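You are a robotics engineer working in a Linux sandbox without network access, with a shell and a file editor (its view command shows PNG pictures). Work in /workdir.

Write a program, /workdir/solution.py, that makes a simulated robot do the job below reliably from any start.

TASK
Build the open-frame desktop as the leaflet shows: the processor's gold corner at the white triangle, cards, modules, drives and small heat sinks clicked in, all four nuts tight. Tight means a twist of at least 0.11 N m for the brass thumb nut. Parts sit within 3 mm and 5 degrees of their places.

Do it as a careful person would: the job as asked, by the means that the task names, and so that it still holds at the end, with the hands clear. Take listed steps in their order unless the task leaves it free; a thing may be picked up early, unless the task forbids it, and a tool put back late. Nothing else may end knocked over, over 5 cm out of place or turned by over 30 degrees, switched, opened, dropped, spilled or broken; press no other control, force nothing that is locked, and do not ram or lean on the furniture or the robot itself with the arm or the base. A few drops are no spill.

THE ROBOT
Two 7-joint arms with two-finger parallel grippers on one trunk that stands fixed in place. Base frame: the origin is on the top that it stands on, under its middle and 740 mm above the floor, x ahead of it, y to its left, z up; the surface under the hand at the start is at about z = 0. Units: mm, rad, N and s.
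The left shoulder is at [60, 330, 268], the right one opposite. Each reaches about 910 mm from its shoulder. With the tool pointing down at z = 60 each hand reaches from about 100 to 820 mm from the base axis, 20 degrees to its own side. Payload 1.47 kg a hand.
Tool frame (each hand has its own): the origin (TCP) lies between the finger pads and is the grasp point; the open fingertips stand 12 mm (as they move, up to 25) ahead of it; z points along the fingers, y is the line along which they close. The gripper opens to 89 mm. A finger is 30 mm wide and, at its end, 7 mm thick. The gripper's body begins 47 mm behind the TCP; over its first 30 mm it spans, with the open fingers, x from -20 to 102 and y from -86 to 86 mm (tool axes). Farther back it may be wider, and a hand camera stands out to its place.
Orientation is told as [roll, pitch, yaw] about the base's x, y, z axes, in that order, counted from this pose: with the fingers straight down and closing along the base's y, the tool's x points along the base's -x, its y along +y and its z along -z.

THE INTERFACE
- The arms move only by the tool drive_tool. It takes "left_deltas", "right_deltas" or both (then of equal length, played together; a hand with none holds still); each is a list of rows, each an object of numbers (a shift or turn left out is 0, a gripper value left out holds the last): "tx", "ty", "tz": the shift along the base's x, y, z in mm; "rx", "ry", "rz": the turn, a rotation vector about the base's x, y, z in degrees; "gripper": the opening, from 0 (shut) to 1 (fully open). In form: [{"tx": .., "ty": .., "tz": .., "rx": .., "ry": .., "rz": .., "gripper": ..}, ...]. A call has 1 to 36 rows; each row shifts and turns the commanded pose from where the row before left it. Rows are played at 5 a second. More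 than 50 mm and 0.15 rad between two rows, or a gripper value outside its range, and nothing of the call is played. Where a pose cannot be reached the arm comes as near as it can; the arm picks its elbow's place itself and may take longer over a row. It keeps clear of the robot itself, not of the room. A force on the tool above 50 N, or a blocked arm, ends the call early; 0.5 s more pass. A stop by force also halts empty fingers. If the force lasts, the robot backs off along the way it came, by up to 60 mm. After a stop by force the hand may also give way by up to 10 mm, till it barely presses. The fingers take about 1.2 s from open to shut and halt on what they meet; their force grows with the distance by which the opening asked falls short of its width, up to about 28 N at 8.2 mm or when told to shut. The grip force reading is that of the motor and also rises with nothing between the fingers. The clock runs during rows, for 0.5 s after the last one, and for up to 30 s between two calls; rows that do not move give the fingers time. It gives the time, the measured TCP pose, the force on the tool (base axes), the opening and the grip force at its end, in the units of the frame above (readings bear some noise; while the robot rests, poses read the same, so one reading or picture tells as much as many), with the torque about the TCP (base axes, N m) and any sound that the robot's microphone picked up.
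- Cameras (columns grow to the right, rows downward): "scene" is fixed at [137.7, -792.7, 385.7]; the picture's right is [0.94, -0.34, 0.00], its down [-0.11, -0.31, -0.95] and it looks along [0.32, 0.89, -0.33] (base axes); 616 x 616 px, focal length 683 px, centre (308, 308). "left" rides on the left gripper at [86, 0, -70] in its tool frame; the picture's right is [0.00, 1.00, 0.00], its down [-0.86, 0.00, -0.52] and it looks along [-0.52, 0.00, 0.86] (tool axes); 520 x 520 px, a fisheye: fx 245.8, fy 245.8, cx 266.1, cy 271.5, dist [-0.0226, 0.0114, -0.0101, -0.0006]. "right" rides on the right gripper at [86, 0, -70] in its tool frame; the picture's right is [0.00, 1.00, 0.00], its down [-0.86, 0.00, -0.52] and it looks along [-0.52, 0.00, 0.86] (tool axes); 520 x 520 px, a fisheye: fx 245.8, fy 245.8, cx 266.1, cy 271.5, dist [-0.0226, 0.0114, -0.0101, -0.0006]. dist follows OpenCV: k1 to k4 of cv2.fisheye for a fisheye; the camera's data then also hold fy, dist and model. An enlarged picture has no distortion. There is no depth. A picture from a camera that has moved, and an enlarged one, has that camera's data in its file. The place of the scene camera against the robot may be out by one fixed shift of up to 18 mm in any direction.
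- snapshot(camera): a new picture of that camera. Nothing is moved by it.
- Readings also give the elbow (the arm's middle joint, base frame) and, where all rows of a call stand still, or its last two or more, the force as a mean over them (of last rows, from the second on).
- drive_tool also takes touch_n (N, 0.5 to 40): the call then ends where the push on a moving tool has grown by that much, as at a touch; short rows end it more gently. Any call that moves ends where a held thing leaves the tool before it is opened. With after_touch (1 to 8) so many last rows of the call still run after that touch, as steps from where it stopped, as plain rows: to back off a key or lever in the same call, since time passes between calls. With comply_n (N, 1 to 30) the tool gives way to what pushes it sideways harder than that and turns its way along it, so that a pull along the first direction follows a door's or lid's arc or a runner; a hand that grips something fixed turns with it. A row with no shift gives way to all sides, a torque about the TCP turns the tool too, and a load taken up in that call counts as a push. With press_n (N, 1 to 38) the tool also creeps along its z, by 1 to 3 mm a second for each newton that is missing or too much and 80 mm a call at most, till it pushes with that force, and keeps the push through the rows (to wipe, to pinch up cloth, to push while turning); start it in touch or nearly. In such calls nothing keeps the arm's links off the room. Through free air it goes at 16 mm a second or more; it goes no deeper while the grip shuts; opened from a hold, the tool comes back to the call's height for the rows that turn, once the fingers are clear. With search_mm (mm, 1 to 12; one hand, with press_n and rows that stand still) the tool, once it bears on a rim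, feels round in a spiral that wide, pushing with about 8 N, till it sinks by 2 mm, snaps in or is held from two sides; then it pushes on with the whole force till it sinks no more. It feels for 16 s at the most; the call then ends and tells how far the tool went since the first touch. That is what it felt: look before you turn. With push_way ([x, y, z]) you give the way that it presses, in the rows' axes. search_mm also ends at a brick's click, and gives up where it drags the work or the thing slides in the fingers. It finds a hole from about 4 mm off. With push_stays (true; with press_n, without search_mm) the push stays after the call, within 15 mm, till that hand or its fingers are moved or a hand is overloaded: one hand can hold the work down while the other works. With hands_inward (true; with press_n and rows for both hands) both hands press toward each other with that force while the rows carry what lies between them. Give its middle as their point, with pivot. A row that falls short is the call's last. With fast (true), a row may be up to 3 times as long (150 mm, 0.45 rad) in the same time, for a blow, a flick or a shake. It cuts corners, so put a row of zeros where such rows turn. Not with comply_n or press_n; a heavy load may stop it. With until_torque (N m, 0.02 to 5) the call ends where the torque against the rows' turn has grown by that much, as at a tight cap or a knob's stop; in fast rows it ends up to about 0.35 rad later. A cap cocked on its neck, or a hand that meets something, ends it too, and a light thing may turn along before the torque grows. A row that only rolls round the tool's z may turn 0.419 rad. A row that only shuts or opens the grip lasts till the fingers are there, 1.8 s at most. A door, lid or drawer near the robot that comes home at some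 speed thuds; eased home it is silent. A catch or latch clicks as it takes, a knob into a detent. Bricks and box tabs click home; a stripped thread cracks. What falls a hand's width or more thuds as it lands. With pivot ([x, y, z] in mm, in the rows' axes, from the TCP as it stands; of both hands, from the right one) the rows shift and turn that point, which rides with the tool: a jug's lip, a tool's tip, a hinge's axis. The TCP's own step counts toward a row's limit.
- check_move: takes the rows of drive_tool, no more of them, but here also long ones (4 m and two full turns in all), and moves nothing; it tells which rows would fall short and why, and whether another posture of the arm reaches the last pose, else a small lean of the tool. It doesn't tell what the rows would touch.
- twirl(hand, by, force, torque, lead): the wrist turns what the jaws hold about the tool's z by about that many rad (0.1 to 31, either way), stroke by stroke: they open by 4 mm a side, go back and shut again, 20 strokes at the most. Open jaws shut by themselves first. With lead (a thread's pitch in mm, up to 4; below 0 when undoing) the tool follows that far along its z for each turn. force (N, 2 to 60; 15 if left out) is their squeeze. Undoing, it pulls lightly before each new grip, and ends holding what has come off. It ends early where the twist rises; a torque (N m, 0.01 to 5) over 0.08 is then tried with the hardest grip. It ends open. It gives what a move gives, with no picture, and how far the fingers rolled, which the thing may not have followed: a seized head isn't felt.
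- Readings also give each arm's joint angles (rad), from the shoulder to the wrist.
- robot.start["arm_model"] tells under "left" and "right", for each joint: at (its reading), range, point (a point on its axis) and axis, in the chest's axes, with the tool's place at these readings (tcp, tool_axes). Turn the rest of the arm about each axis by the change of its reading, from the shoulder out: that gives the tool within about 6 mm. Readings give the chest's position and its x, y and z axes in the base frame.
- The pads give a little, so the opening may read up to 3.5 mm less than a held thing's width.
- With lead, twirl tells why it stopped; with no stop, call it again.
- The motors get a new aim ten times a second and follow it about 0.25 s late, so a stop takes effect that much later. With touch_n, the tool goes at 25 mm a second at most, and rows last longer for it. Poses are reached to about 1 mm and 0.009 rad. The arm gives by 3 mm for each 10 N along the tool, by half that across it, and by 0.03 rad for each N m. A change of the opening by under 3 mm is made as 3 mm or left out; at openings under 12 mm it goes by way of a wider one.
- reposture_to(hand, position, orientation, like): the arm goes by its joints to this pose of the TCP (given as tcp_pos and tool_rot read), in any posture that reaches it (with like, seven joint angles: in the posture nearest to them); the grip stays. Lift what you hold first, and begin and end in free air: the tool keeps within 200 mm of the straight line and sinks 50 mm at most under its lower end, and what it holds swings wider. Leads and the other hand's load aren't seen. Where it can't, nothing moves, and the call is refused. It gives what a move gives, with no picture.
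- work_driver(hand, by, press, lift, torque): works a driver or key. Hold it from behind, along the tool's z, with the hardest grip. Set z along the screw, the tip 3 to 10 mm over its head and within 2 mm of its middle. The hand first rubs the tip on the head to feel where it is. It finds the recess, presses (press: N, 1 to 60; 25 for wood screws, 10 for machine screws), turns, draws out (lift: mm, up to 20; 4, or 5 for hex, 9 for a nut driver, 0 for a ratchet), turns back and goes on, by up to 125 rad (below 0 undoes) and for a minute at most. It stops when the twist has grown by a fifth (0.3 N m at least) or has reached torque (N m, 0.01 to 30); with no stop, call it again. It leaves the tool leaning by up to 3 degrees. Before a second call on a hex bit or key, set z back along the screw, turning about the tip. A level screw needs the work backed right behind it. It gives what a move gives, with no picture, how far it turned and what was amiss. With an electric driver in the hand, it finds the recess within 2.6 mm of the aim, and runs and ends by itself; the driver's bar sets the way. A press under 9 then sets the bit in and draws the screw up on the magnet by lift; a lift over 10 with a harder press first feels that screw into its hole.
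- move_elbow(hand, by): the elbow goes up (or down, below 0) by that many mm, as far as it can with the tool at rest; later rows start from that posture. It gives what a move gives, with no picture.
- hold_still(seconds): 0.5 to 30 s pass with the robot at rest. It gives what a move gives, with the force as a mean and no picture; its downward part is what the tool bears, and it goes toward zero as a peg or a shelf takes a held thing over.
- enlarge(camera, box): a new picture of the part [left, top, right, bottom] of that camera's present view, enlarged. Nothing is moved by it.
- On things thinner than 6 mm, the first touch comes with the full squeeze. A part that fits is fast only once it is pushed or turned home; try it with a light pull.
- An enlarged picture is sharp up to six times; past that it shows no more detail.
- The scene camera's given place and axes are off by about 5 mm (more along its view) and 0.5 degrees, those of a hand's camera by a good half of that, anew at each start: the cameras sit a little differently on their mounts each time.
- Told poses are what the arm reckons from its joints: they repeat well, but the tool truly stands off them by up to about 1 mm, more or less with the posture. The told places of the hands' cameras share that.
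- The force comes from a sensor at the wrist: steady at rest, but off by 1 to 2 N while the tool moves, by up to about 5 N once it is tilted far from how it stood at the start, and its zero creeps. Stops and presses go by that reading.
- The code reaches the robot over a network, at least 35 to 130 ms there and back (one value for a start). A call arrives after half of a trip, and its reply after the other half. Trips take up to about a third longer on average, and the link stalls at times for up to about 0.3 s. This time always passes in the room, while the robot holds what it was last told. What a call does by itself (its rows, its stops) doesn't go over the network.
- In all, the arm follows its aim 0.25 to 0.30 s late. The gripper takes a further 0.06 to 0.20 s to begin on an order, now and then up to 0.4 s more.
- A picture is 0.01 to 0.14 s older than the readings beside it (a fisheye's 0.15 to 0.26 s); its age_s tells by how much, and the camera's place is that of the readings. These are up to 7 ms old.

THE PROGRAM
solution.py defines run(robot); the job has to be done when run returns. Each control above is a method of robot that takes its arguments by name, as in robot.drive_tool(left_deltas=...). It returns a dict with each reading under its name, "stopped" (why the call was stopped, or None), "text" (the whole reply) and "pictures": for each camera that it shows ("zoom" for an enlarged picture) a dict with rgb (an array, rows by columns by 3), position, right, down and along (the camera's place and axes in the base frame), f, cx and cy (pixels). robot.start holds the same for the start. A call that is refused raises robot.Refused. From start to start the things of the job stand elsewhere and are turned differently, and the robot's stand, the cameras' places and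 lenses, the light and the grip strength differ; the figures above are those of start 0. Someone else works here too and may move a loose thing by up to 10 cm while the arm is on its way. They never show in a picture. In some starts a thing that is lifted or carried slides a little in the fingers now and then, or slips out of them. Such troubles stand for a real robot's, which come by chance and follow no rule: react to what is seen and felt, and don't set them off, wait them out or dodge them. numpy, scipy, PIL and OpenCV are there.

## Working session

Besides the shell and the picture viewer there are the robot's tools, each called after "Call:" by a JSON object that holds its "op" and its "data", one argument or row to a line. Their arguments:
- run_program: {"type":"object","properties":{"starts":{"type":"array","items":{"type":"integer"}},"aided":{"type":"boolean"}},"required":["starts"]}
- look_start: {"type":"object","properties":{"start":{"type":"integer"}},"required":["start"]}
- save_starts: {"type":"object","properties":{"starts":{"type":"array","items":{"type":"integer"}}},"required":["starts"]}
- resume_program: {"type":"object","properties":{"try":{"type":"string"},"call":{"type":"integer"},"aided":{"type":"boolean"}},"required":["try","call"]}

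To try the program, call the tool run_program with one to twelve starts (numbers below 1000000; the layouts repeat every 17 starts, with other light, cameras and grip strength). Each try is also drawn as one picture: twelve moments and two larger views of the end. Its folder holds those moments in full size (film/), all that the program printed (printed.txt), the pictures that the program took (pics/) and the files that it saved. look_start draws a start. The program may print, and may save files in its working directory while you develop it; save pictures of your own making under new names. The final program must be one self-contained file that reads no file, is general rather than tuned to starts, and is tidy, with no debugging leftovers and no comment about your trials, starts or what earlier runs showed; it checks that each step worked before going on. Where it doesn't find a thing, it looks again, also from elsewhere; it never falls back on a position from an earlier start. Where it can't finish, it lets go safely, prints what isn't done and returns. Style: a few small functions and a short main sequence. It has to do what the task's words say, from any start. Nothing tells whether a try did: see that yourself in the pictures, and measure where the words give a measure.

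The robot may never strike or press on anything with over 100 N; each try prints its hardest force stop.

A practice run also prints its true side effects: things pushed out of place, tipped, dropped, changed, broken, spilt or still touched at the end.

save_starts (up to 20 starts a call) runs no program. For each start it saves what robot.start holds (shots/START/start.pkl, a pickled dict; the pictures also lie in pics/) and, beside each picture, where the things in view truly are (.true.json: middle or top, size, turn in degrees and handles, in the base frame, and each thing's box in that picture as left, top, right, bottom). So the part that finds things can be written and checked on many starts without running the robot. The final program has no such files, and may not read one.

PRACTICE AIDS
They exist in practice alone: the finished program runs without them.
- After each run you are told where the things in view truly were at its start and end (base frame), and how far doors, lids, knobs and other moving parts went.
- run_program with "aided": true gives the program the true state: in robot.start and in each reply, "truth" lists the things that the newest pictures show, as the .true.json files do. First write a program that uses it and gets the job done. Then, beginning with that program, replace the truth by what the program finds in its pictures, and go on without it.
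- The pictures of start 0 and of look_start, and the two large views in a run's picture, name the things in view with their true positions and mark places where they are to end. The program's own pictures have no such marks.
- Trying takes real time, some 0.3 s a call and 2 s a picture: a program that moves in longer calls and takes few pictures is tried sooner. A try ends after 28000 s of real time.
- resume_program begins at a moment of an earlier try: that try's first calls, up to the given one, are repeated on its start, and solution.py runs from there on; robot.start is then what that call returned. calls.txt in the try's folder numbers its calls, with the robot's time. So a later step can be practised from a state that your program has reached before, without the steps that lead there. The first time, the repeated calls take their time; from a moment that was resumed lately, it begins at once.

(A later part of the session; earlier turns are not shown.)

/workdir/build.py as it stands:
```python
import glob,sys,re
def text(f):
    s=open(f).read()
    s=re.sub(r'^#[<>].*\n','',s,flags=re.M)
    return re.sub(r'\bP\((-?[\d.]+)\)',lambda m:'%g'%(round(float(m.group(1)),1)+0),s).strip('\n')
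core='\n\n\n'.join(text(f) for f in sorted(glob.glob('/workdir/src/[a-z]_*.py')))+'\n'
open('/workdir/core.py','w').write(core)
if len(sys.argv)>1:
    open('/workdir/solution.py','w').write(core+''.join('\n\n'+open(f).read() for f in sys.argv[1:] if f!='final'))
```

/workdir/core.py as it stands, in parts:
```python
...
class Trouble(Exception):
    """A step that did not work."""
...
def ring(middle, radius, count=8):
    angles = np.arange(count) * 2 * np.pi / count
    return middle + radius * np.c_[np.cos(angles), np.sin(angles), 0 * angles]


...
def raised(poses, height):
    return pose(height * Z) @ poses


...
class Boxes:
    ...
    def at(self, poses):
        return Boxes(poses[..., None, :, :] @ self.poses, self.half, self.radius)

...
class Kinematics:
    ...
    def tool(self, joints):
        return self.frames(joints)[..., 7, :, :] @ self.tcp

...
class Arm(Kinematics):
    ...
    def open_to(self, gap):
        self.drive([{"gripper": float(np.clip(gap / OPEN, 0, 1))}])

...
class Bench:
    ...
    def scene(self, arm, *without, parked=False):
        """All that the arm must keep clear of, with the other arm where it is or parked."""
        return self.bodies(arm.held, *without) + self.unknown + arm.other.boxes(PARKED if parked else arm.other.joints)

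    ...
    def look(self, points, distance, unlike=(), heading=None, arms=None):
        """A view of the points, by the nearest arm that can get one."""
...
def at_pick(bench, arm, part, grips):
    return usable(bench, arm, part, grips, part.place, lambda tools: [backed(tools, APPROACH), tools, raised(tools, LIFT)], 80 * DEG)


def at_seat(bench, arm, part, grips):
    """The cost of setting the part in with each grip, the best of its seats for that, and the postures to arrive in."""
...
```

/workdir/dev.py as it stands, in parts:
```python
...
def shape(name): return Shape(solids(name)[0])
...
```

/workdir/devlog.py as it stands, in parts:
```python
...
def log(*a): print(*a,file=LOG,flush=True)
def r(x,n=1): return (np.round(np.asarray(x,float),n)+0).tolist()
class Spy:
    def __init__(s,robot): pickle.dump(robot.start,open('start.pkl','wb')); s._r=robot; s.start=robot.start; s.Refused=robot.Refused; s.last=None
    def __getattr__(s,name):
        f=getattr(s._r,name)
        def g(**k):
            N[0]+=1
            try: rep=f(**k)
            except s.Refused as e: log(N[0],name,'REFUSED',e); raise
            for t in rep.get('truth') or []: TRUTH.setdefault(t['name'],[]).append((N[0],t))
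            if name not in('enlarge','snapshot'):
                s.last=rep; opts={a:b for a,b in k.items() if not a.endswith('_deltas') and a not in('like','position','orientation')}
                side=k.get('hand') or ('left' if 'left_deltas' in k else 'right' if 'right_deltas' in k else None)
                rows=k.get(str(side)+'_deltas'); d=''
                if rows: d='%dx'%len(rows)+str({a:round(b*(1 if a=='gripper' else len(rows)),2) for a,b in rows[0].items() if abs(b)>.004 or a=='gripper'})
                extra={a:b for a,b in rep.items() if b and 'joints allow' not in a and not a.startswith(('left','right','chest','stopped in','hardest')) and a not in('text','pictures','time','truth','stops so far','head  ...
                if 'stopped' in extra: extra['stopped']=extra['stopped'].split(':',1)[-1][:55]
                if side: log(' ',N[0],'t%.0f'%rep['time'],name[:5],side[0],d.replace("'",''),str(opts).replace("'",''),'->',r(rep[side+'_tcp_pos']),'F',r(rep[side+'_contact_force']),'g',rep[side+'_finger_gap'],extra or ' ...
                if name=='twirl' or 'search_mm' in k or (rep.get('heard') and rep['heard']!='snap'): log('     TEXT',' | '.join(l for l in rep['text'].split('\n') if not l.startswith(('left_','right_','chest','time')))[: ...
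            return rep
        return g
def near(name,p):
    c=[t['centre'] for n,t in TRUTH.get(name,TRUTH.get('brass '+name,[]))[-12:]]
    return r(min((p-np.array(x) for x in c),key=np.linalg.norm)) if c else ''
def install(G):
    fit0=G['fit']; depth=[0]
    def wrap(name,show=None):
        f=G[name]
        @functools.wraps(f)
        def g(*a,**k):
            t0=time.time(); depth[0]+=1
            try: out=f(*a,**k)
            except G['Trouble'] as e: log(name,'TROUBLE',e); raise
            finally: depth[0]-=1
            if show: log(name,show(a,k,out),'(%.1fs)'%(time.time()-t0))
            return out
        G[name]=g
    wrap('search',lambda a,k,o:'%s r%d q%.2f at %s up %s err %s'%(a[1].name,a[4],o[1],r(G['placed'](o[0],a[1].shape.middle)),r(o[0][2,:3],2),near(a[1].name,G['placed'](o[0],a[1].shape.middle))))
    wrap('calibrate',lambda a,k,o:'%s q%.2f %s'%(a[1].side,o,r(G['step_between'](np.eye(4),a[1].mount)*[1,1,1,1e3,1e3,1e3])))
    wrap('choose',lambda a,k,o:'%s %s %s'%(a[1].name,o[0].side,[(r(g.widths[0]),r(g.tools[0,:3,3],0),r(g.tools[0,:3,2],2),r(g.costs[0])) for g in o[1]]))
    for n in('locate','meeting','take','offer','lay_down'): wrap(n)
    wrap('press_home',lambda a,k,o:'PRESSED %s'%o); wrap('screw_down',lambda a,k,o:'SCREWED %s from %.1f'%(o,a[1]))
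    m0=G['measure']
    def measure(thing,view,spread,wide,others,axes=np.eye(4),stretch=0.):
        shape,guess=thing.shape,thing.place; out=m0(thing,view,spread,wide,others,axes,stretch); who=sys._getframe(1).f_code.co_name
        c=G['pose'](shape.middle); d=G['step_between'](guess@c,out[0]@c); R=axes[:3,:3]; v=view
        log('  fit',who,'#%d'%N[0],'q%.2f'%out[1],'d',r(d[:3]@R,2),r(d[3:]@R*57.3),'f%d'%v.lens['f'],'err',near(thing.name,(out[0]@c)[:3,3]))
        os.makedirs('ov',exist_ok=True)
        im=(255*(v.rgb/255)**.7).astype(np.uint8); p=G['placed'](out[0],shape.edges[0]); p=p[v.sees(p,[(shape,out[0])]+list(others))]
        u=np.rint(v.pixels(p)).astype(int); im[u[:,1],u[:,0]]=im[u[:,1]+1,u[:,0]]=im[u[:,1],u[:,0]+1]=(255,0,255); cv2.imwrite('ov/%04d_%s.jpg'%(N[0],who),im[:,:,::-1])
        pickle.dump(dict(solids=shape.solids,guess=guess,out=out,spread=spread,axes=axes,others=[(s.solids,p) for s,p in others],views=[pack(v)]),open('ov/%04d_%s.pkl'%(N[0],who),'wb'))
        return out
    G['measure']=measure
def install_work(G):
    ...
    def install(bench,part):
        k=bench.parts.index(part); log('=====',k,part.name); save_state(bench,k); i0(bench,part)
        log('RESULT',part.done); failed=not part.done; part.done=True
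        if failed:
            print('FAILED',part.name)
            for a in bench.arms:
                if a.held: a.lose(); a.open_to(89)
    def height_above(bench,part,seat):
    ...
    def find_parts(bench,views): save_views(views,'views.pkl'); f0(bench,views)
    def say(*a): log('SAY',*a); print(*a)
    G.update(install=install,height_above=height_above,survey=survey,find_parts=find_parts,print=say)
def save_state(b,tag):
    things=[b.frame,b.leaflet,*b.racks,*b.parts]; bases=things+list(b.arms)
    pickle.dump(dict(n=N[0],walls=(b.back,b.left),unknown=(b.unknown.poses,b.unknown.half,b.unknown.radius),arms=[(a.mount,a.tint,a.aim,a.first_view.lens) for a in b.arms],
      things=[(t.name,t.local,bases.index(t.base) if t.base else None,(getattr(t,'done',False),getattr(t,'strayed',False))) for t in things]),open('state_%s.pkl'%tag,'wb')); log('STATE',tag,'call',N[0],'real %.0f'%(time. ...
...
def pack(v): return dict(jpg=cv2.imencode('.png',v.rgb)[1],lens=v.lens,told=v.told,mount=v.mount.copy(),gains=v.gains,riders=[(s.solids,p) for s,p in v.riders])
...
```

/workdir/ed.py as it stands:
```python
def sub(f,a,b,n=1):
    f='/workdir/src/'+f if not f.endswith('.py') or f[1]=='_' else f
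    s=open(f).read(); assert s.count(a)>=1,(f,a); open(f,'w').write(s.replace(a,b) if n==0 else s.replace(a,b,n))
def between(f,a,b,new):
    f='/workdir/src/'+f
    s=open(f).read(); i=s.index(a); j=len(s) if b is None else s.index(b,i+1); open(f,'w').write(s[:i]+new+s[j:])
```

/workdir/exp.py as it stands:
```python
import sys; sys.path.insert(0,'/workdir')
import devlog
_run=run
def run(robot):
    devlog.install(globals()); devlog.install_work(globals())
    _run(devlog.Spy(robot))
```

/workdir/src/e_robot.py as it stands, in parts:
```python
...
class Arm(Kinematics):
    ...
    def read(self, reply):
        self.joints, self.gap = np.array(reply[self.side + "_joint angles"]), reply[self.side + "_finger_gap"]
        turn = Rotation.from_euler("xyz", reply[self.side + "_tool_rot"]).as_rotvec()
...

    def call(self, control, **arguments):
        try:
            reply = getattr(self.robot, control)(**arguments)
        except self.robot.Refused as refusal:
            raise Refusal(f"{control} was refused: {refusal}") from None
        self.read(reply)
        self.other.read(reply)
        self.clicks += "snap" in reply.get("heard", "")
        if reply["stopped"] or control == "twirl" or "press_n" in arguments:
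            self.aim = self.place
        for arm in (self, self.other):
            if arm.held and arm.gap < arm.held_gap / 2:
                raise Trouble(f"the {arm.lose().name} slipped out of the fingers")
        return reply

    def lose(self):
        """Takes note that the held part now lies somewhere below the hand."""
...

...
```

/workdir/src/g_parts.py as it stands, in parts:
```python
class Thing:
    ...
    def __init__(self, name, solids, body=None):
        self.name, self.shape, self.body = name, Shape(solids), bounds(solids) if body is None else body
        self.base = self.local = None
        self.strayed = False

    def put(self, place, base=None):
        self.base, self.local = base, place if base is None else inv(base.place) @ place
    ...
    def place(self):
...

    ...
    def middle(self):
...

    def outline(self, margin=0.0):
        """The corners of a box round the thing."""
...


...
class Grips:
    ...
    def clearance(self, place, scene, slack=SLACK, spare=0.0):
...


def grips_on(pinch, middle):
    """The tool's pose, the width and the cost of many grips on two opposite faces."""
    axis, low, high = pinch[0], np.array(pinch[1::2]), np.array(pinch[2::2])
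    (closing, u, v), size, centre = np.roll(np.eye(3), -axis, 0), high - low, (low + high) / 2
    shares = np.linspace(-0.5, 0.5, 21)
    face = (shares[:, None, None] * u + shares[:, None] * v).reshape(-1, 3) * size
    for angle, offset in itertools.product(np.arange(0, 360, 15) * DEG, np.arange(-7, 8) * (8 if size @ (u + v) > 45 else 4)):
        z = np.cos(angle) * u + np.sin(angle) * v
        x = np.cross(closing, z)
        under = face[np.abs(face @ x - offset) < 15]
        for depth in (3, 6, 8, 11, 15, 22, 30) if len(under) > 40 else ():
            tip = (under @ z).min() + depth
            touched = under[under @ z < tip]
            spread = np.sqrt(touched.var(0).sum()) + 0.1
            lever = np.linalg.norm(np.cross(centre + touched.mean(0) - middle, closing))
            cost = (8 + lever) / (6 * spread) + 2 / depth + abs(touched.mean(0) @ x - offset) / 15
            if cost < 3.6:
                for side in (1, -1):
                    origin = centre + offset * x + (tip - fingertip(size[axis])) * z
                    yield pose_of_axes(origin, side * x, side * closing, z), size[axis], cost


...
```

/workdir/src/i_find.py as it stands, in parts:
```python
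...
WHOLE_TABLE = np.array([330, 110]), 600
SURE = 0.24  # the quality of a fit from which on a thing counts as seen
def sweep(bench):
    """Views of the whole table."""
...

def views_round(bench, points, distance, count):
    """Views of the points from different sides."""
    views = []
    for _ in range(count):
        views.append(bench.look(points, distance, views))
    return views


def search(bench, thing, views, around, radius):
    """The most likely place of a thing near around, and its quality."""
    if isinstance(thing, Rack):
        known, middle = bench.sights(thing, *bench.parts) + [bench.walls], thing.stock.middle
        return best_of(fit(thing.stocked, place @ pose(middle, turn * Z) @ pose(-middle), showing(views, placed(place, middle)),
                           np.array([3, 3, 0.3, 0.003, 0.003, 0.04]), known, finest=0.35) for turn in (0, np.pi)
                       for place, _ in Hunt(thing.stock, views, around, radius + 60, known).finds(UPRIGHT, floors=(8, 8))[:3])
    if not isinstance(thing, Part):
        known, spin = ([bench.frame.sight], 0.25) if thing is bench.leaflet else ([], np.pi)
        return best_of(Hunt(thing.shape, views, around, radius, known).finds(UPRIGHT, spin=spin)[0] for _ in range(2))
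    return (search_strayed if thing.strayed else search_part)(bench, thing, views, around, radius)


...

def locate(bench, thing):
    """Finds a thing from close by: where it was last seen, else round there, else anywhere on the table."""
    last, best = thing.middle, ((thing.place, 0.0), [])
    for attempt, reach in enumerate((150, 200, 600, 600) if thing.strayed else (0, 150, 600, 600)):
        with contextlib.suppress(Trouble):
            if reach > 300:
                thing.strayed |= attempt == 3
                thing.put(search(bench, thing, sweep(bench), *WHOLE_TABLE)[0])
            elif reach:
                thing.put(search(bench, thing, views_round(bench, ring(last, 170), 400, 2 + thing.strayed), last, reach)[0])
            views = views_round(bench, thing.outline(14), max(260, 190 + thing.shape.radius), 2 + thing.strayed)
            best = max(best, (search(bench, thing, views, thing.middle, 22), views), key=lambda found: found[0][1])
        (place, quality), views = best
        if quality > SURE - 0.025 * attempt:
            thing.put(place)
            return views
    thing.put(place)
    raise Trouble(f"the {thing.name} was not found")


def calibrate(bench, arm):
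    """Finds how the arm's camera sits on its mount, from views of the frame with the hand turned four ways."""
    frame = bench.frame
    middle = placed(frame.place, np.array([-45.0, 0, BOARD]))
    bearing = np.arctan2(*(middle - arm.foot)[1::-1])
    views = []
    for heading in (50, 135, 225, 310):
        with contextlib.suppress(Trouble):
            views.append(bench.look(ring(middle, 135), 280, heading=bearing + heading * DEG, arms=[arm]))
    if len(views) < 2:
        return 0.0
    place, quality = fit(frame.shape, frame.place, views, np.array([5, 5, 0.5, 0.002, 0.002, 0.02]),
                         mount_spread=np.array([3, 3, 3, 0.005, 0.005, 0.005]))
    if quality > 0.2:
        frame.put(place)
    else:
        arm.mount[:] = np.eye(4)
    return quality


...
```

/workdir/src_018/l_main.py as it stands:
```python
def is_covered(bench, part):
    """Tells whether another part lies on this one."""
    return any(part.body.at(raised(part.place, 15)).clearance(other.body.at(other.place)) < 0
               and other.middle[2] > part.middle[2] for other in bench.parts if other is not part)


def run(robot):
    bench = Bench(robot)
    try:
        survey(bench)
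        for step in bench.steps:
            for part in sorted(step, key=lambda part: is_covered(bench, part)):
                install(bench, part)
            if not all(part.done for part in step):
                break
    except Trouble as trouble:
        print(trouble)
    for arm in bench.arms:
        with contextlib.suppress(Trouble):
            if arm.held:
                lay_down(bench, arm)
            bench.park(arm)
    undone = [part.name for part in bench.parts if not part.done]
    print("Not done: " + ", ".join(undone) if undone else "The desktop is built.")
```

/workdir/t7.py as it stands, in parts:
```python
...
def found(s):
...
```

```bash
cd /workdir && export OMP_NUM_THREADS=1 OPENBLAS_NUM_THREADS=1 && python3 - <<'EOF'
from ed import *
sub('e_robot.py','''        self.read(reply)
        self.other.read(reply)
''','''        starts = {arm: arm.place for arm in (self, self.other)}
        self.read(reply)
        self.other.read(reply)
''')
sub('e_robot.py','''        for arm in (self, self.other):
            if arm.held and arm.gap < arm.held_gap / 2:
                raise Trouble(f"the {arm.lose().name} slipped out of the fingers")
''','''        for arm, start in starts.items():
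            if arm.held and arm.gap < arm.held_gap / 2:
                part = arm.lose()
                part.trail = (start - arm.place)[:3, 3] * [1, 1, 0]
                raise Trouble(f"the {part.name} slipped out of the fingers")
''')
sub('g_parts.py','''        self.strayed = False

    def put''','''        self.strayed = False  # it may have tumbled
        self.trail = np.zeros(3)  # back along the move in which it was lost

    def put''')
between('i_find.py','def views_round','def search(','''def views_round(bench, targets, distance):
    """A view of each set of points, each from another side."""
    views = []
    for points in targets:
        views.append(bench.look(points, distance, views))
    return views


''')
between('i_find.py','def locate','def calibrate','''def locate(bench, thing):
    """Finds a thing from close by: where it was last seen, else round there, else anywhere on the table."""
    last, best, count = thing.middle, ((thing.place, 0.0), []), 2 + thing.strayed
    for attempt, reach in enumerate((130, 200, 600, 600) if thing.strayed else (0, 150, 600, 600)):
        with contextlib.suppress(Trouble):
            if reach > 300:
                thing.strayed |= attempt == 3
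                thing.put(search(bench, thing, sweep(bench), *WHOLE_TABLE)[0])
            elif reach:
                views = views_round(bench, [ring(spot, 170) for spot in np.linspace(last, last + thing.trail, count)], 400)
                thing.put(search(bench, thing, views, last + thing.trail / 2, reach + np.abs(thing.trail).max() / 2)[0])
            views = views_round(bench, [thing.outline(14)] * count, max(260, 190 + thing.shape.radius))
            best = max(best, (search(bench, thing, views, thing.middle, 22), views), key=lambda found: found[0][1])
        (place, quality), views = best
        if quality > SURE - 0.025 * attempt:
            thing.put(place)
            thing.trail = np.zeros(3)
            return views
    thing.put(place)
    raise Trouble(f"the {thing.name} was not found")


''')
between('l_main.py','def is_covered','def run(','''def is_blocked(bench, part):
    """Tells whether another part lies on this one, or no grip gets at it."""
    covered = any(part.body.at(raised(part.place, 15)).clearance(other.body.at(other.place)) < 0
                  and other.middle[2] > part.middle[2] for other in bench.parts if other is not part)
    return covered or all(np.isinf(at_pick(bench, arm, part, part.grips)[0].costs.min()) for arm in bench.arms)


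''')
sub('l_main.py',"key=lambda part: is_covered(bench, part)","key=lambda part: is_blocked(bench, part)")
EOF
sed -i 's/is_covered/is_blocked/' t7.py; python3 build.py; python3 t7.py all 0 1 2 3 4 5 6 7 8 > o1.txt 2>&1 & cd /workdir; export OMP_NUM_THREADS=1 OPENBLAS_NUM_THREADS=1; sleep 2; python3 t7.py all 9 10 11 12 13 14 15 16 > o2.txt 2>&1; wait; cat o1.txt o2.txt | python3 -c "
import sys,re
for l in sys.stdin:
    items=re.findall(r'(\w+)\[([^\]]*)\]',l)
    print(l.split()[0],*['%s[%s]'%(a,b) for a,b in items if a=='pro' and 'w31' not in b or 'FAIL' in b or '>' in b or float(b.split('c')[-1])>4],l.split()[-1])"
```

```text
Still running in the background as job /tmp/bash_jobs.1000/811a52abcf11 (pid 7123).
```

```bash
cd /workdir && python3 - <<'EOF'
s=open('devlog.py').read()
s=s.replace("def measure(thing,view,spread,wide,others,axes=np.eye(4),stretch=0.):","def measure(thing,view,spread,wide,others,axes=np.eye(4),stretch=0.,rivals=()):").replace("m0(thing,view,spread,wide,others,axes,stretch)","m0(thing,view,spread,wide,others,axes,stretch,rivals)")
s=s.replace("""        def g(**k):
            N[0]+=1
""","""        def g(**k):
            if N[0]>CAP[0]: CAP[0]=1e9; raise GiveUp()
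            if DROP: inject(s,name,k)
            N[0]+=1
""")
s=s.replace("class Spy:","""CAP=[1e9]; DROP=[]; BENCH=[None]; PLAN={}; GL=[None]; DICE=np.random.default_rng()
class GiveUp(BaseException): pass
def callers():
    f=sys._getframe(); out=[]
    while f: out.append(f.f_code.co_name); f=f.f_back
    return out
def inject(spy,name,k):
    arms=[a for a in BENCH[0].arms if a.held]
    if len(arms)!=1: return
    a=arms[0]; who=callers(); phase=DROP[0]; side=a.side
    if k.get('hand',side)!=side or a.other.side+'_deltas' in k or name=='enlarge': return
    if not (phase=='low' and 'pick' in who and 'touch_n' not in k and name=='drive_tool' or phase=='lift' and 'check_hold' in who or phase=='carry' and name=='reposture_to' or phase=='hover' and 'offer' in who and 'check_hold' in who): return
    DROP.clear(); G=GL[0]
    if phase=='carry':
        j=a.joints+DICE.uniform(.15,.9)*(np.array(k['like'])-a.joints); t=a.tool(j)
        try: spy.reposture_to(hand=side,position=t[:3,3].tolist(),orientation=G['Rotation'].from_matrix((t@G['inv'](G['TOOL_DOWN']))[:3,:3]).as_euler('xyz').tolist(),like=j.tolist())
        except spy.Refused: pass
    log('INJECT',phase,spy.last[side+'_tcp_pos'])
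    spy.drive_tool(**{side+'_deltas':[{'gripper':min(1,(a.gap+14)/89)}]*2}); spy.drive_tool(**{side+'_deltas':[{'gripper':0}]})
class Spy:""")
s=s.replace("""    wrap('calibrate',""","""    s0=G['search_strayed']
    def search_strayed(bench,part,views,around,radius):
        save_state(bench,'s%d'%N[0]); out=s0(bench,part,views,around,radius)
        pickle.dump(dict(k=bench.parts.index(part),views=[pack(v) for v in views],around=around,radius=radius,out=out,truth=truths(part.name)),open('stray_%d.pkl'%N[0],'wb'))
        log('  truth',[(n,t['centre'],t['tilt']) for n,t in truths(part.name)[-(4 if 'nut' in part.name else 2 if 'memory' in part.name else 1):]]); return out
    G['search_strayed']=search_strayed; GL[0]=G
    wrap('calibrate',""")
s=s.replace("def near(name,p):","def truths(name): return TRUTH.get(name,TRUTH.get('brass '+name,[]))[-12:]\ndef near(name,p):")
s=s.replace("save_state(bench,k); i0(bench,part)\n","""save_state(bench,k); BENCH[0]=bench; CAP[0]=N[0]+300; DROP[:]=[PLAN[k]] if k in PLAN else []
        try: i0(bench,part)
        except GiveUp: log('GAVE UP')
        CAP[0]=1e9; DROP.clear()
""")
s=s.replace("""            print('FAILED',part.name)
""","""            print('FAILED',part.name); part.local=part.place; part.base=None
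""")
s=s.replace("if a.held: a.lose(); a.open_to(89)","if a.held: a.held=None; a.open_to(89)")
s=s.replace("    def say(*a): log('SAY',*a); print(*a)","    def say(*a):\n        log('SAY',*a)\n        if not PLAN: print(*a)")
s=s.replace("""'F',r(rep[side+'_contact_force']),""","""'F',r(rep[side+'_contact_force']),""")
open('devlog.py','w').write(s)
open('exp_drop.py','w').write('''import sys; sys.path.insert(0,'/workdir')
import devlog
_run=run
def run(robot):
    devlog.install(globals()); devlog.install_work(globals())
    dice=devlog.DICE
    devlog.PLAN.update({int(k):str(dice.choice(['low','lift','carry','carry','hover'])) for k in dice.choice(19,7,replace=False)})
    devlog.log('PLAN',devlog.PLAN)
    _run(devlog.Spy(robot))
''')
EOF
cat lg.py; cat o1.txt o2.txt | cut -c1-200; uptime
```

```text
"""lg.py RUN [part indices] [-v] [-b]: compact view of dev.txt (-b: only parts with trouble)"""
import sys,re,glob
verbose='-v' in sys.argv; idx=[int(a) for a in sys.argv[2:] if a[0]!='-']
for f in sorted(glob.glob(f'/workdir/runs/{sys.argv[1]}{"" if "start" in sys.argv[1] else "*"}/dev.txt')):
  print('##',f.split('/')[-2])
  for t in open(f).read().split('=====')[1:]:
    L=t.splitlines(); out=[]; k=int(L[0].split()[0])
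    if idx and k not in idx: continue
    if '-b' in sys.argv and 'SAY' not in t.replace('SAY The desk','') and 'RESULT True' in t and 'heard\': \'t' not in t: continue
    if verbose:
        print('\n'.join(l[:200].replace(', ',',').replace("the force on the tool changed by as much as was asked;",'touch') for l in L if (not ' repos ' in l or 'stopped' in l or 'heard' in l) and ' hold_ ' not in l)); continue
    for l in L[1:]:
        w=l.split()
        if l.startswith('STATE'): out.append('@'+w[3])
        elif l.startswith('  fit'): out.append('%s%s:%.1f'%({'take':'T','check_hold':'h','check_frame':'f'}.get(w[1],'s'),w[3][2:],sum(x*x for x in eval(re.search(r'd (\[.*?\])',l).group(1)))**.5))
        elif l.startswith('search') and 'TROUBLE' not in l: out.append('S'+re.search(r'r(\d+) q(\S+)',l).group(1)+'q'+re.search(r' q\d(\S+)',l).group(1))
        elif l.startswith('choose') and 'TROUBLE' not in l: m=re.search(r'(left|right) (\[.*\])',l); g=eval(m.group(2)); out.append(m.group(1)[0].upper()+str([x[0] for x in g]).replace(' ','')) if g[0][3] else None
        elif l.startswith('HEIGHT'): z='z%s'%eval(re.search(r'\[.*?\]',l).group(0))[2]; out.append(z) if z!=out[-1] else None
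        elif l.startswith(('press_home','screw_down')) and 'TROUBLE' not in l: out.append(w[1][0]+w[2][0])
        elif l.startswith(('SAY','RESULT F')): out.append('{'+l.split(': ')[-1][:70]+'}')
        elif 'heard' in l and 'TEXT' not in l: out.append('<'+re.search(r"'heard': '(.*?)'",l).group(1)+'>')
        elif 'search_mm' in l: out.append('~')
        elif 'passed its limit' in l or 'left the' in l or 'REFUSED' in l or 'blocked' in l: out.append('!'+l.strip()[:12]+l[-50:])
    print(L[0].strip()[:9],*out)
0 pro[Lw31 l0 c1.4 l0 c2.2] chi[Lw34 l0 c0.9 l0 c1.6] reg[Lw22 l0 c0.9>Rw56 l0 c0.6] coo[Lw60 l0 c1.0 l0 c1.5] fan[Lw60 l15 c1.8 l15 c3.1] nut[Lw18 l0 c1.2 l0 c1.6] nut[Lw18 l0 c1.1 l0 c1.6] nut[Lw18 
1 pro[Rw31 l0 c1.5 l0 c2.2] chi[Lw34 l0 c0.9 l0 c1.5] reg[Lw22 l0 c1.0>Rw56 l0 c0.5] coo[Rw60 l0 c1.0 l0 c1.5] fan[Rw60 l30 c2.3 l30 c4.6] nut[Rw18 l0 c1.2 l0 c1.6] nut[Lw18 l0 c1.6 l0 c2.1] nut[Rw18 
2 pro[Rw31 l0 c1.4 l0 c2.2] chi[Rw34 l30 c2.3 l30 c4.3] reg[Rw22 l0 c1.0>Lw56 l0 c0.6] coo[Lw60 l0 c1.0 l0 c1.6] fan[Lw60 l0 c1.0 l0 c1.5] nut[Lw18 l0 c1.1 l0 c1.6] nut[Rw18 l0 c1.2 l0 c1.7] nut[Rw18 
3 pro[Rw31 l0 c1.4 l0 c2.2] chi[Lw34 l15 c1.8 l15 c3.0] reg[Lw22 l0 c0.8>Rw56 l0 c0.6] coo[Lw60 l0 c0.9 l0 c1.4] fan[Rw60 l0 c1.0 l0 c1.6] nut[Lw18 l0 c1.1 l0 c1.7] nut[Lw18 l0 c1.2 l0 c1.7] nut[Rw18 
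4 pro[Lw31 l0 c1.5 l0 c2.3] chi[Lw34 l15 c1.7 l15 c3.0] reg[Lw56 l0 c1.0 l0 c1.6] coo[Lw60 l0 c0.9 l0 c1.4] fan[Rw60 l0 c1.0 l0 c1.6] nut[Lw18 l0 c1.2 l0 c1.7] nut[Rw18 l30 c2.6>Lw18>Rw18 l0 c0.5] nut
5 pro[Rw31 l0 c1.5 l0 c2.3] chi[Rw34 l0 c1.4 l0 c2.0] reg[Lw22 l0 c1.0>Rw56 l0 c0.6] coo[Lw60 l0 c1.0 l0 c1.5] fan[Lw60 l15 c1.8 l15 c3.0] nut[Rw18 l0 c1.2 l0 c1.7] nut[Rw18 l0 c1.2 l0 c1.6] nut[Lw18 
6 pro[Lw31 l0 c1.4 l0 c2.2] chi[Rw34 l15 c1.5 l15 c2.8] reg[Lw22 l0 c0.8>Rw56 l0 c0.6] coo[Lw60 l0 c0.9 l0 c1.5] fan[Lw60 l0 c1.0 l0 c1.5] nut[Lw18 l0 c1.2 l0 c1.6] nut[Lw18 l0 c1.1 l0 c1.6] nut[Rw18 
7 pro[Rw31 l0 c1.4 l0 c2.3] chi[Lw34 l15 c2.1 l15 c3.3] reg[Lw22 l0 c0.8>Rw56 l0 c0.6] coo[Lw60 l0 c0.9 l0 c1.5] fan[Lw60 l0 c1.1 l0 c1.6] nut[Lw18 l0 c1.2 l0 c1.7] nut[Lw18 l0 c1.2 l0 c1.7] nut[Rw18 
9 pro[Rw31 l0 c1.4 l0 c2.3] chi[Lw34 l0 c0.9 l0 c1.5] reg[Lw22 l0 c0.9>Rw56 l0 c0.6] coo[Lw60 l0 c0.9 l0 c1.4] fan[Lw60 l0 c1.0 l0 c1.6] nut[Rw18 l0 c1.2 l0 c1.7] nut[Lw18 l0 c1.2 l0 c1.7] nut[Lw18 l0
10 pro[Rw31 l0 c1.4 l0 c2.2] chi[Rw34 l15 c1.9 l15 c3.1] reg[Rw56 l0 c1.0 l0 c1.6] coo[Rw60 l0 c0.9 l0 c1.4] fan[Rw60 l0 c1.0 l0 c1.5] nut[Rw18 l0 c1.2 l0 c1.7] nut[Lw18 l0 c1.1 l0 c2.0] nut[Rw18 l0 c
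11 pro[Lw31 l0 c1.4 l0 c2.2] chi[Lw34 l15 c1.9 l15 c3.1] reg[Lw16 l0 c1.5 l0 c2.6] coo[Rw60 l15 c1.6 l15 c2.8] fan[Rw60 l0 c1.0 l0 c1.5] nut[Lw18 l0 c1.2 l0 c1.6] nut[Rw18 l0 c1.2 l0 c1.6] nut[Rw18 l0
12 pro[Rw31 l0 c1.5 l0 c2.2] chi[Lw34 l15 c1.9 l15 c3.1] reg[Rw56 l0 c1.0 l0 c1.5] coo[Rw60 l0 c0.9 l0 c1.5] fan[Lw60 l0 c1.0 l0 c1.6] nut[Lw18 l0 c1.2 l0 c1.7] nut[Rw18 l0 c1.2 l0 c1.7] nut[Lw18 l30 
13 pro[Rw31 l0 c1.4 l0 c2.4] chi[Lw34 l15 c1.7 l15 c2.9] reg[Lw22 l0 c0.8>Rw56 l0 c0.7] coo[Rw60 l0 c1.0 l0 c1.5] fan[Rw60 l0 c1.1 l0 c1.6] nut[Rw18 l0 c1.2 l0 c1.7] nut[Rw18 l30 c2.7>Lw18>Rw18 l0 c0.
14 pro[Rw31 l0 c1.5 l0 c2.3] chi[Lw34 l0 c1.2 l0 c1.8] reg[Rw22 l0 c1.0>Lw56 l0 c0.6] coo[Rw60 l0 c1.1 l0 c2.2] fan[Rw60 l15 c1.8 l15 c3.1] nut[Rw18 l0 c1.2 l0 c1.7] nut[Lw18 l0 c1.2 l0 c1.7] nut[Rw18
15 pro[Lw31 l0 c1.5 l0 c2.3] chi[Lw34 l0 c1.0 l0 c1.6] reg[Lw22 l0 c0.8>Rw56 l0 c0.6] coo[Lw60 l0 c0.8 l0 c1.4] fan[Lw60 l15 c1.6 l15 c2.9] nut[Lw18 l0 c1.4 l0 c1.9] nut[Lw18 l0 c1.2 l0 c1.7] nut[Rw18
 06:02:55 up  7:08,  0 users,  load average: 2.03, 1.79, 1.01
```

```bash
cat /tmp/bash_jobs.1000/811a52abcf11/stdout /tmp/bash_jobs.1000/811a52abcf11/stderr | cut -c1-420
```

```text
0 reg[Lw22 l0 c0.9>Rw56 l0 c0.6] pow[Rw52 l7 c1.8>Lw13 l0 c0.6] net[Lw22 l8 c1.7>Rw11 l0 c1.0] 48s
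1 reg[Lw22 l0 c1.0>Rw56 l0 c0.5] fan[Rw60 l30 c2.3 l30 c4.6] nut[Rw18 l30 c2.7>Lw18>Rw18 l0 c0.4] net[Lw22 l15 c1.9>Rw52>Lw2 l0 c1.1] gra[Lw48 l1 c1.2>Rw15 l30 c2.9] 119s
2 chi[Rw34 l30 c2.3 l30 c4.3] reg[Rw22 l0 c1.0>Lw56 l0 c0.6] gra[Lw10 l4 c2.3>Rw15 l0 c0.8] 51s
3 reg[Lw22 l0 c0.8>Rw56 l0 c0.6] net[Lw22 l14 c1.7>Rw11 l0 c1.0] 51s
4 nut[Rw18 l30 c2.6>Lw18>Rw18 l0 c0.5] net[Lw10 l9 c3.7>Rw11 l0 c1.0] gra[Lw48 l1 c1.3>Rw15 l0 c1.5] 94s
5 reg[Lw22 l0 c1.0>Rw56 l0 c0.6] pow[Rw52 l8 c3.6>Lw13 l0 c0.8] 48s
6 reg[Lw22 l0 c0.8>Rw56 l0 c0.6] nut[Rw18 l30 c2.8>Lw18>Rw18 l0 c0.5] net[Lw22 l24 c2.7>Rw2 l15 c1.2] gra[Lw62 l17 c1.5>Rw15 l0 c1.3] 104s
7 reg[Lw22 l0 c0.8>Rw56 l0 c0.6] pow[Lw42 l1 c1.1>Rw52 l0 c0.8] net[Lw22 l12 c1.7>Rw11 l0 c1.0] gra[Lw48 l4 c1.4>Rw15 l0 c2.0] 47s
8 reg[Lw22 l0 c0.9>Rw56 l0 c0.6] coi[Lw3 l15 c3.7 l15 c4.8] net[Lw24 l47 c4.2 l45 c8.5] 46s
9 reg[Lw22 l0 c0.9>Rw56 l0 c0.6] nut[Rw18 l30 c2.6>Lw18>Rw18 l0 c0.7] pow[Rw42 l2 c1.5>Lw52 l0 c0.8] net[Lw62 l8 c2.0>Rw2 l0 c1.8] 116s
10 48s
11 net[Lw24 l1 c1.6>Rw2 l30 c2.7] 41s
12 nut[Lw18 l30 c2.6>Rw18>Lw18 l0 c0.6] net[Lw24 l1 c1.2>Rw2 l0 c0.9] gra[Lw10 l30 c2.7 l30 c7.5] 99s
13 reg[Lw22 l0 c0.8>Rw56 l0 c0.7] nut[Rw18 l30 c2.7>Lw18>Rw18 l0 c0.6] pow[Rw52 l9 c1.6>Lw13 l0 c0.5] net[Lw22 l10 c1.9>Rw11 l0 c1.1] 107s
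14 reg[Rw22 l0 c1.0>Lw56 l0 c0.6] pow[Lw42 l3 c1.5>Rw52 l0 c0.8] net[Lw24 l3 c1.6>Rw2 l0 c0.6] 46s
15 reg[Lw22 l0 c0.8>Rw56 l0 c0.6] gra[Lw10 l2 c2.7>Rw15 l0 c0.8] 51s
16 reg[Lw22 l0 c0.8>Rw56 l0 c0.6] nut[Rw18 l30 c2.6>Lw18>Rw18 l0 c0.5] net[Lw10 l9 c3.7>Rw2 l15 c1.1] gra[Lw48 l1 c1.2>Rw15 l0 c1.5] 102s
```

```bash
cd /workdir && export OMP_NUM_THREADS=1 OPENBLAS_NUM_THREADS=1 && python3 - <<'EOF'
from ed import *
sub('g_parts.py',"""            cost = (8 + lever) / (6 * spread) + 2 / depth + abs(touched.mean(0) @ x - offset) / 15
""","""            cost = (8 + lever) / (6 * spread) + 2 / depth + abs(touched.mean(0) @ x - offset) / 15
""")
sub('g_parts.py',"side * x, side * closing, z), size[axis], cost","side * x, side * closing, z), size[axis], cost + overhang / 8")
sub('g_parts.py',"    shares = np.linspace(-0.5, 0.5, 21)\n","    shares, overhang = np.linspace(-0.5, 0.5, 21), max(0, abs(centre - middle)[axis] - 40)\n")
EOF
python3 build.py; cat > t11.py <<'EOF'
from t7 import *
for s in map(int,sys.argv[1:]):
    B=found(s)
    for p in B.parts:
        if 'nut' in p.name:
            G=p.grips; tools=p.place@G.tools; up=-tools[:,2,2]>.99; o=[]
            for arm in B.arms:
                c=G[up].clearance(p.place,B.scene(arm,p,parked=True)); k=at_pick(B,arm,p,G[up])[0]; ok=np.isfinite(k.costs)
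                o.append((arm.side[0],int((c>.8).sum()),int(ok.sum()),int(np.isfinite(at_seat(B,arm,p,k)[0]).sum()) if ok.any() else 0))
            print(s,p.middle.round(0),p.place[2,2].round(2),o)
        p.put(B.frame.place@p.seats[0],B.frame)
EOF
python3 t11.py 1 4 6 12
```

```text
1 [114. -76.   5.] 1.0 [('l', 348, 315, 315), ('r', 348, 348, 348)]
1 [ 97. 124.   5.] 1.0 [('l', 384, 351, 351), ('r', 384, 384, 0)]
1 [177. -84.   5.] 1.0 [('l', 396, 396, 396), ('r', 396, 396, 396)]
1 [ 80. -18.   6.] 1.0 [('l', 0, 0, 0), ('r', 0, 0, 0)]
4 [ 334. -177.    5.] 1.0 [('l', 393, 393, 393), ('r', 393, 393, 393)]
4 [  75. -204.    5.] 1.0 [('l', 2, 0, 0), ('r', 396, 0, 0)]
4 [314. -84.   6.] 1.0 [('l', 294, 294, 294), ('r', 294, 273, 273)]
4 [ 259. -130.    5.] 1.0 [('l', 396, 396, 396), ('r', 396, 396, 396)]
6 [ 152. -135.    5.] 1.0 [('l', 396, 396, 396), ('r', 396, 363, 363)]
6 [ 289. -240.    5.] 1.0 [('l', 396, 396, 396), ('r', 396, 396, 396)]
6 [75. 33.  6.] 1.0 [('l', 0, 0, 0), ('r', 0, 0, 0)]
6 [289. -87.   6.] 1.0 [('l', 396, 396, 396), ('r', 396, 396, 396)]
12 [ 272. -106.    5.] 1.0 [('l', 396, 396, 396), ('r', 396, 396, 396)]
12 [209. -69.   5.] 1.0 [('l', 384, 384, 384), ('r', 384, 384, 384)]
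12 [ 166. -194.    5.] 1.0 [('l', 393, 0, 0), ('r', 396, 0, 0)]
12 [ 229. -246.    5.] 1.0 [('l', 396, 396, 396), ('r', 396, 0, 0)]
```

```bash
cd /workdir && python3 lg.py 018 5 6 7 8 | grep -E '##|\[[0-9.]+,[0-9.]+|\{' | cut -c1-600
```

```text
## 018_start34
## 018_start36
## 018_start39
## 018_start44
## 018_start46
6 thumb n @362 S22q.87 R[17.6,17.6,17.6] T.26:0.1 h.31:1.4 h.61:1.8 T.56:1.1 h.63:1.9 !398 reposturre_to REFUSED it found no way there; nothing moved !400 reposturre_to REFUSED it found no way there; nothing moved h.61:0.7 T.65:1.3 h.57:0.3 h.32:0.5 f.32:0.5 h.31:0.4 f.33:0.2 z12.2 z3.5 ST
## 018_start47
```

```bash
cd /workdir && python3 build.py exp_drop.py && python3 -m pyflakes core.py 2>&1 | head; df -h /workdir | tail -1; du -sh runs
```

```text
python3.13: No module named pyflakes
/dev/vda        252G  4.7G   77G   6% /
2.3G	runs
```

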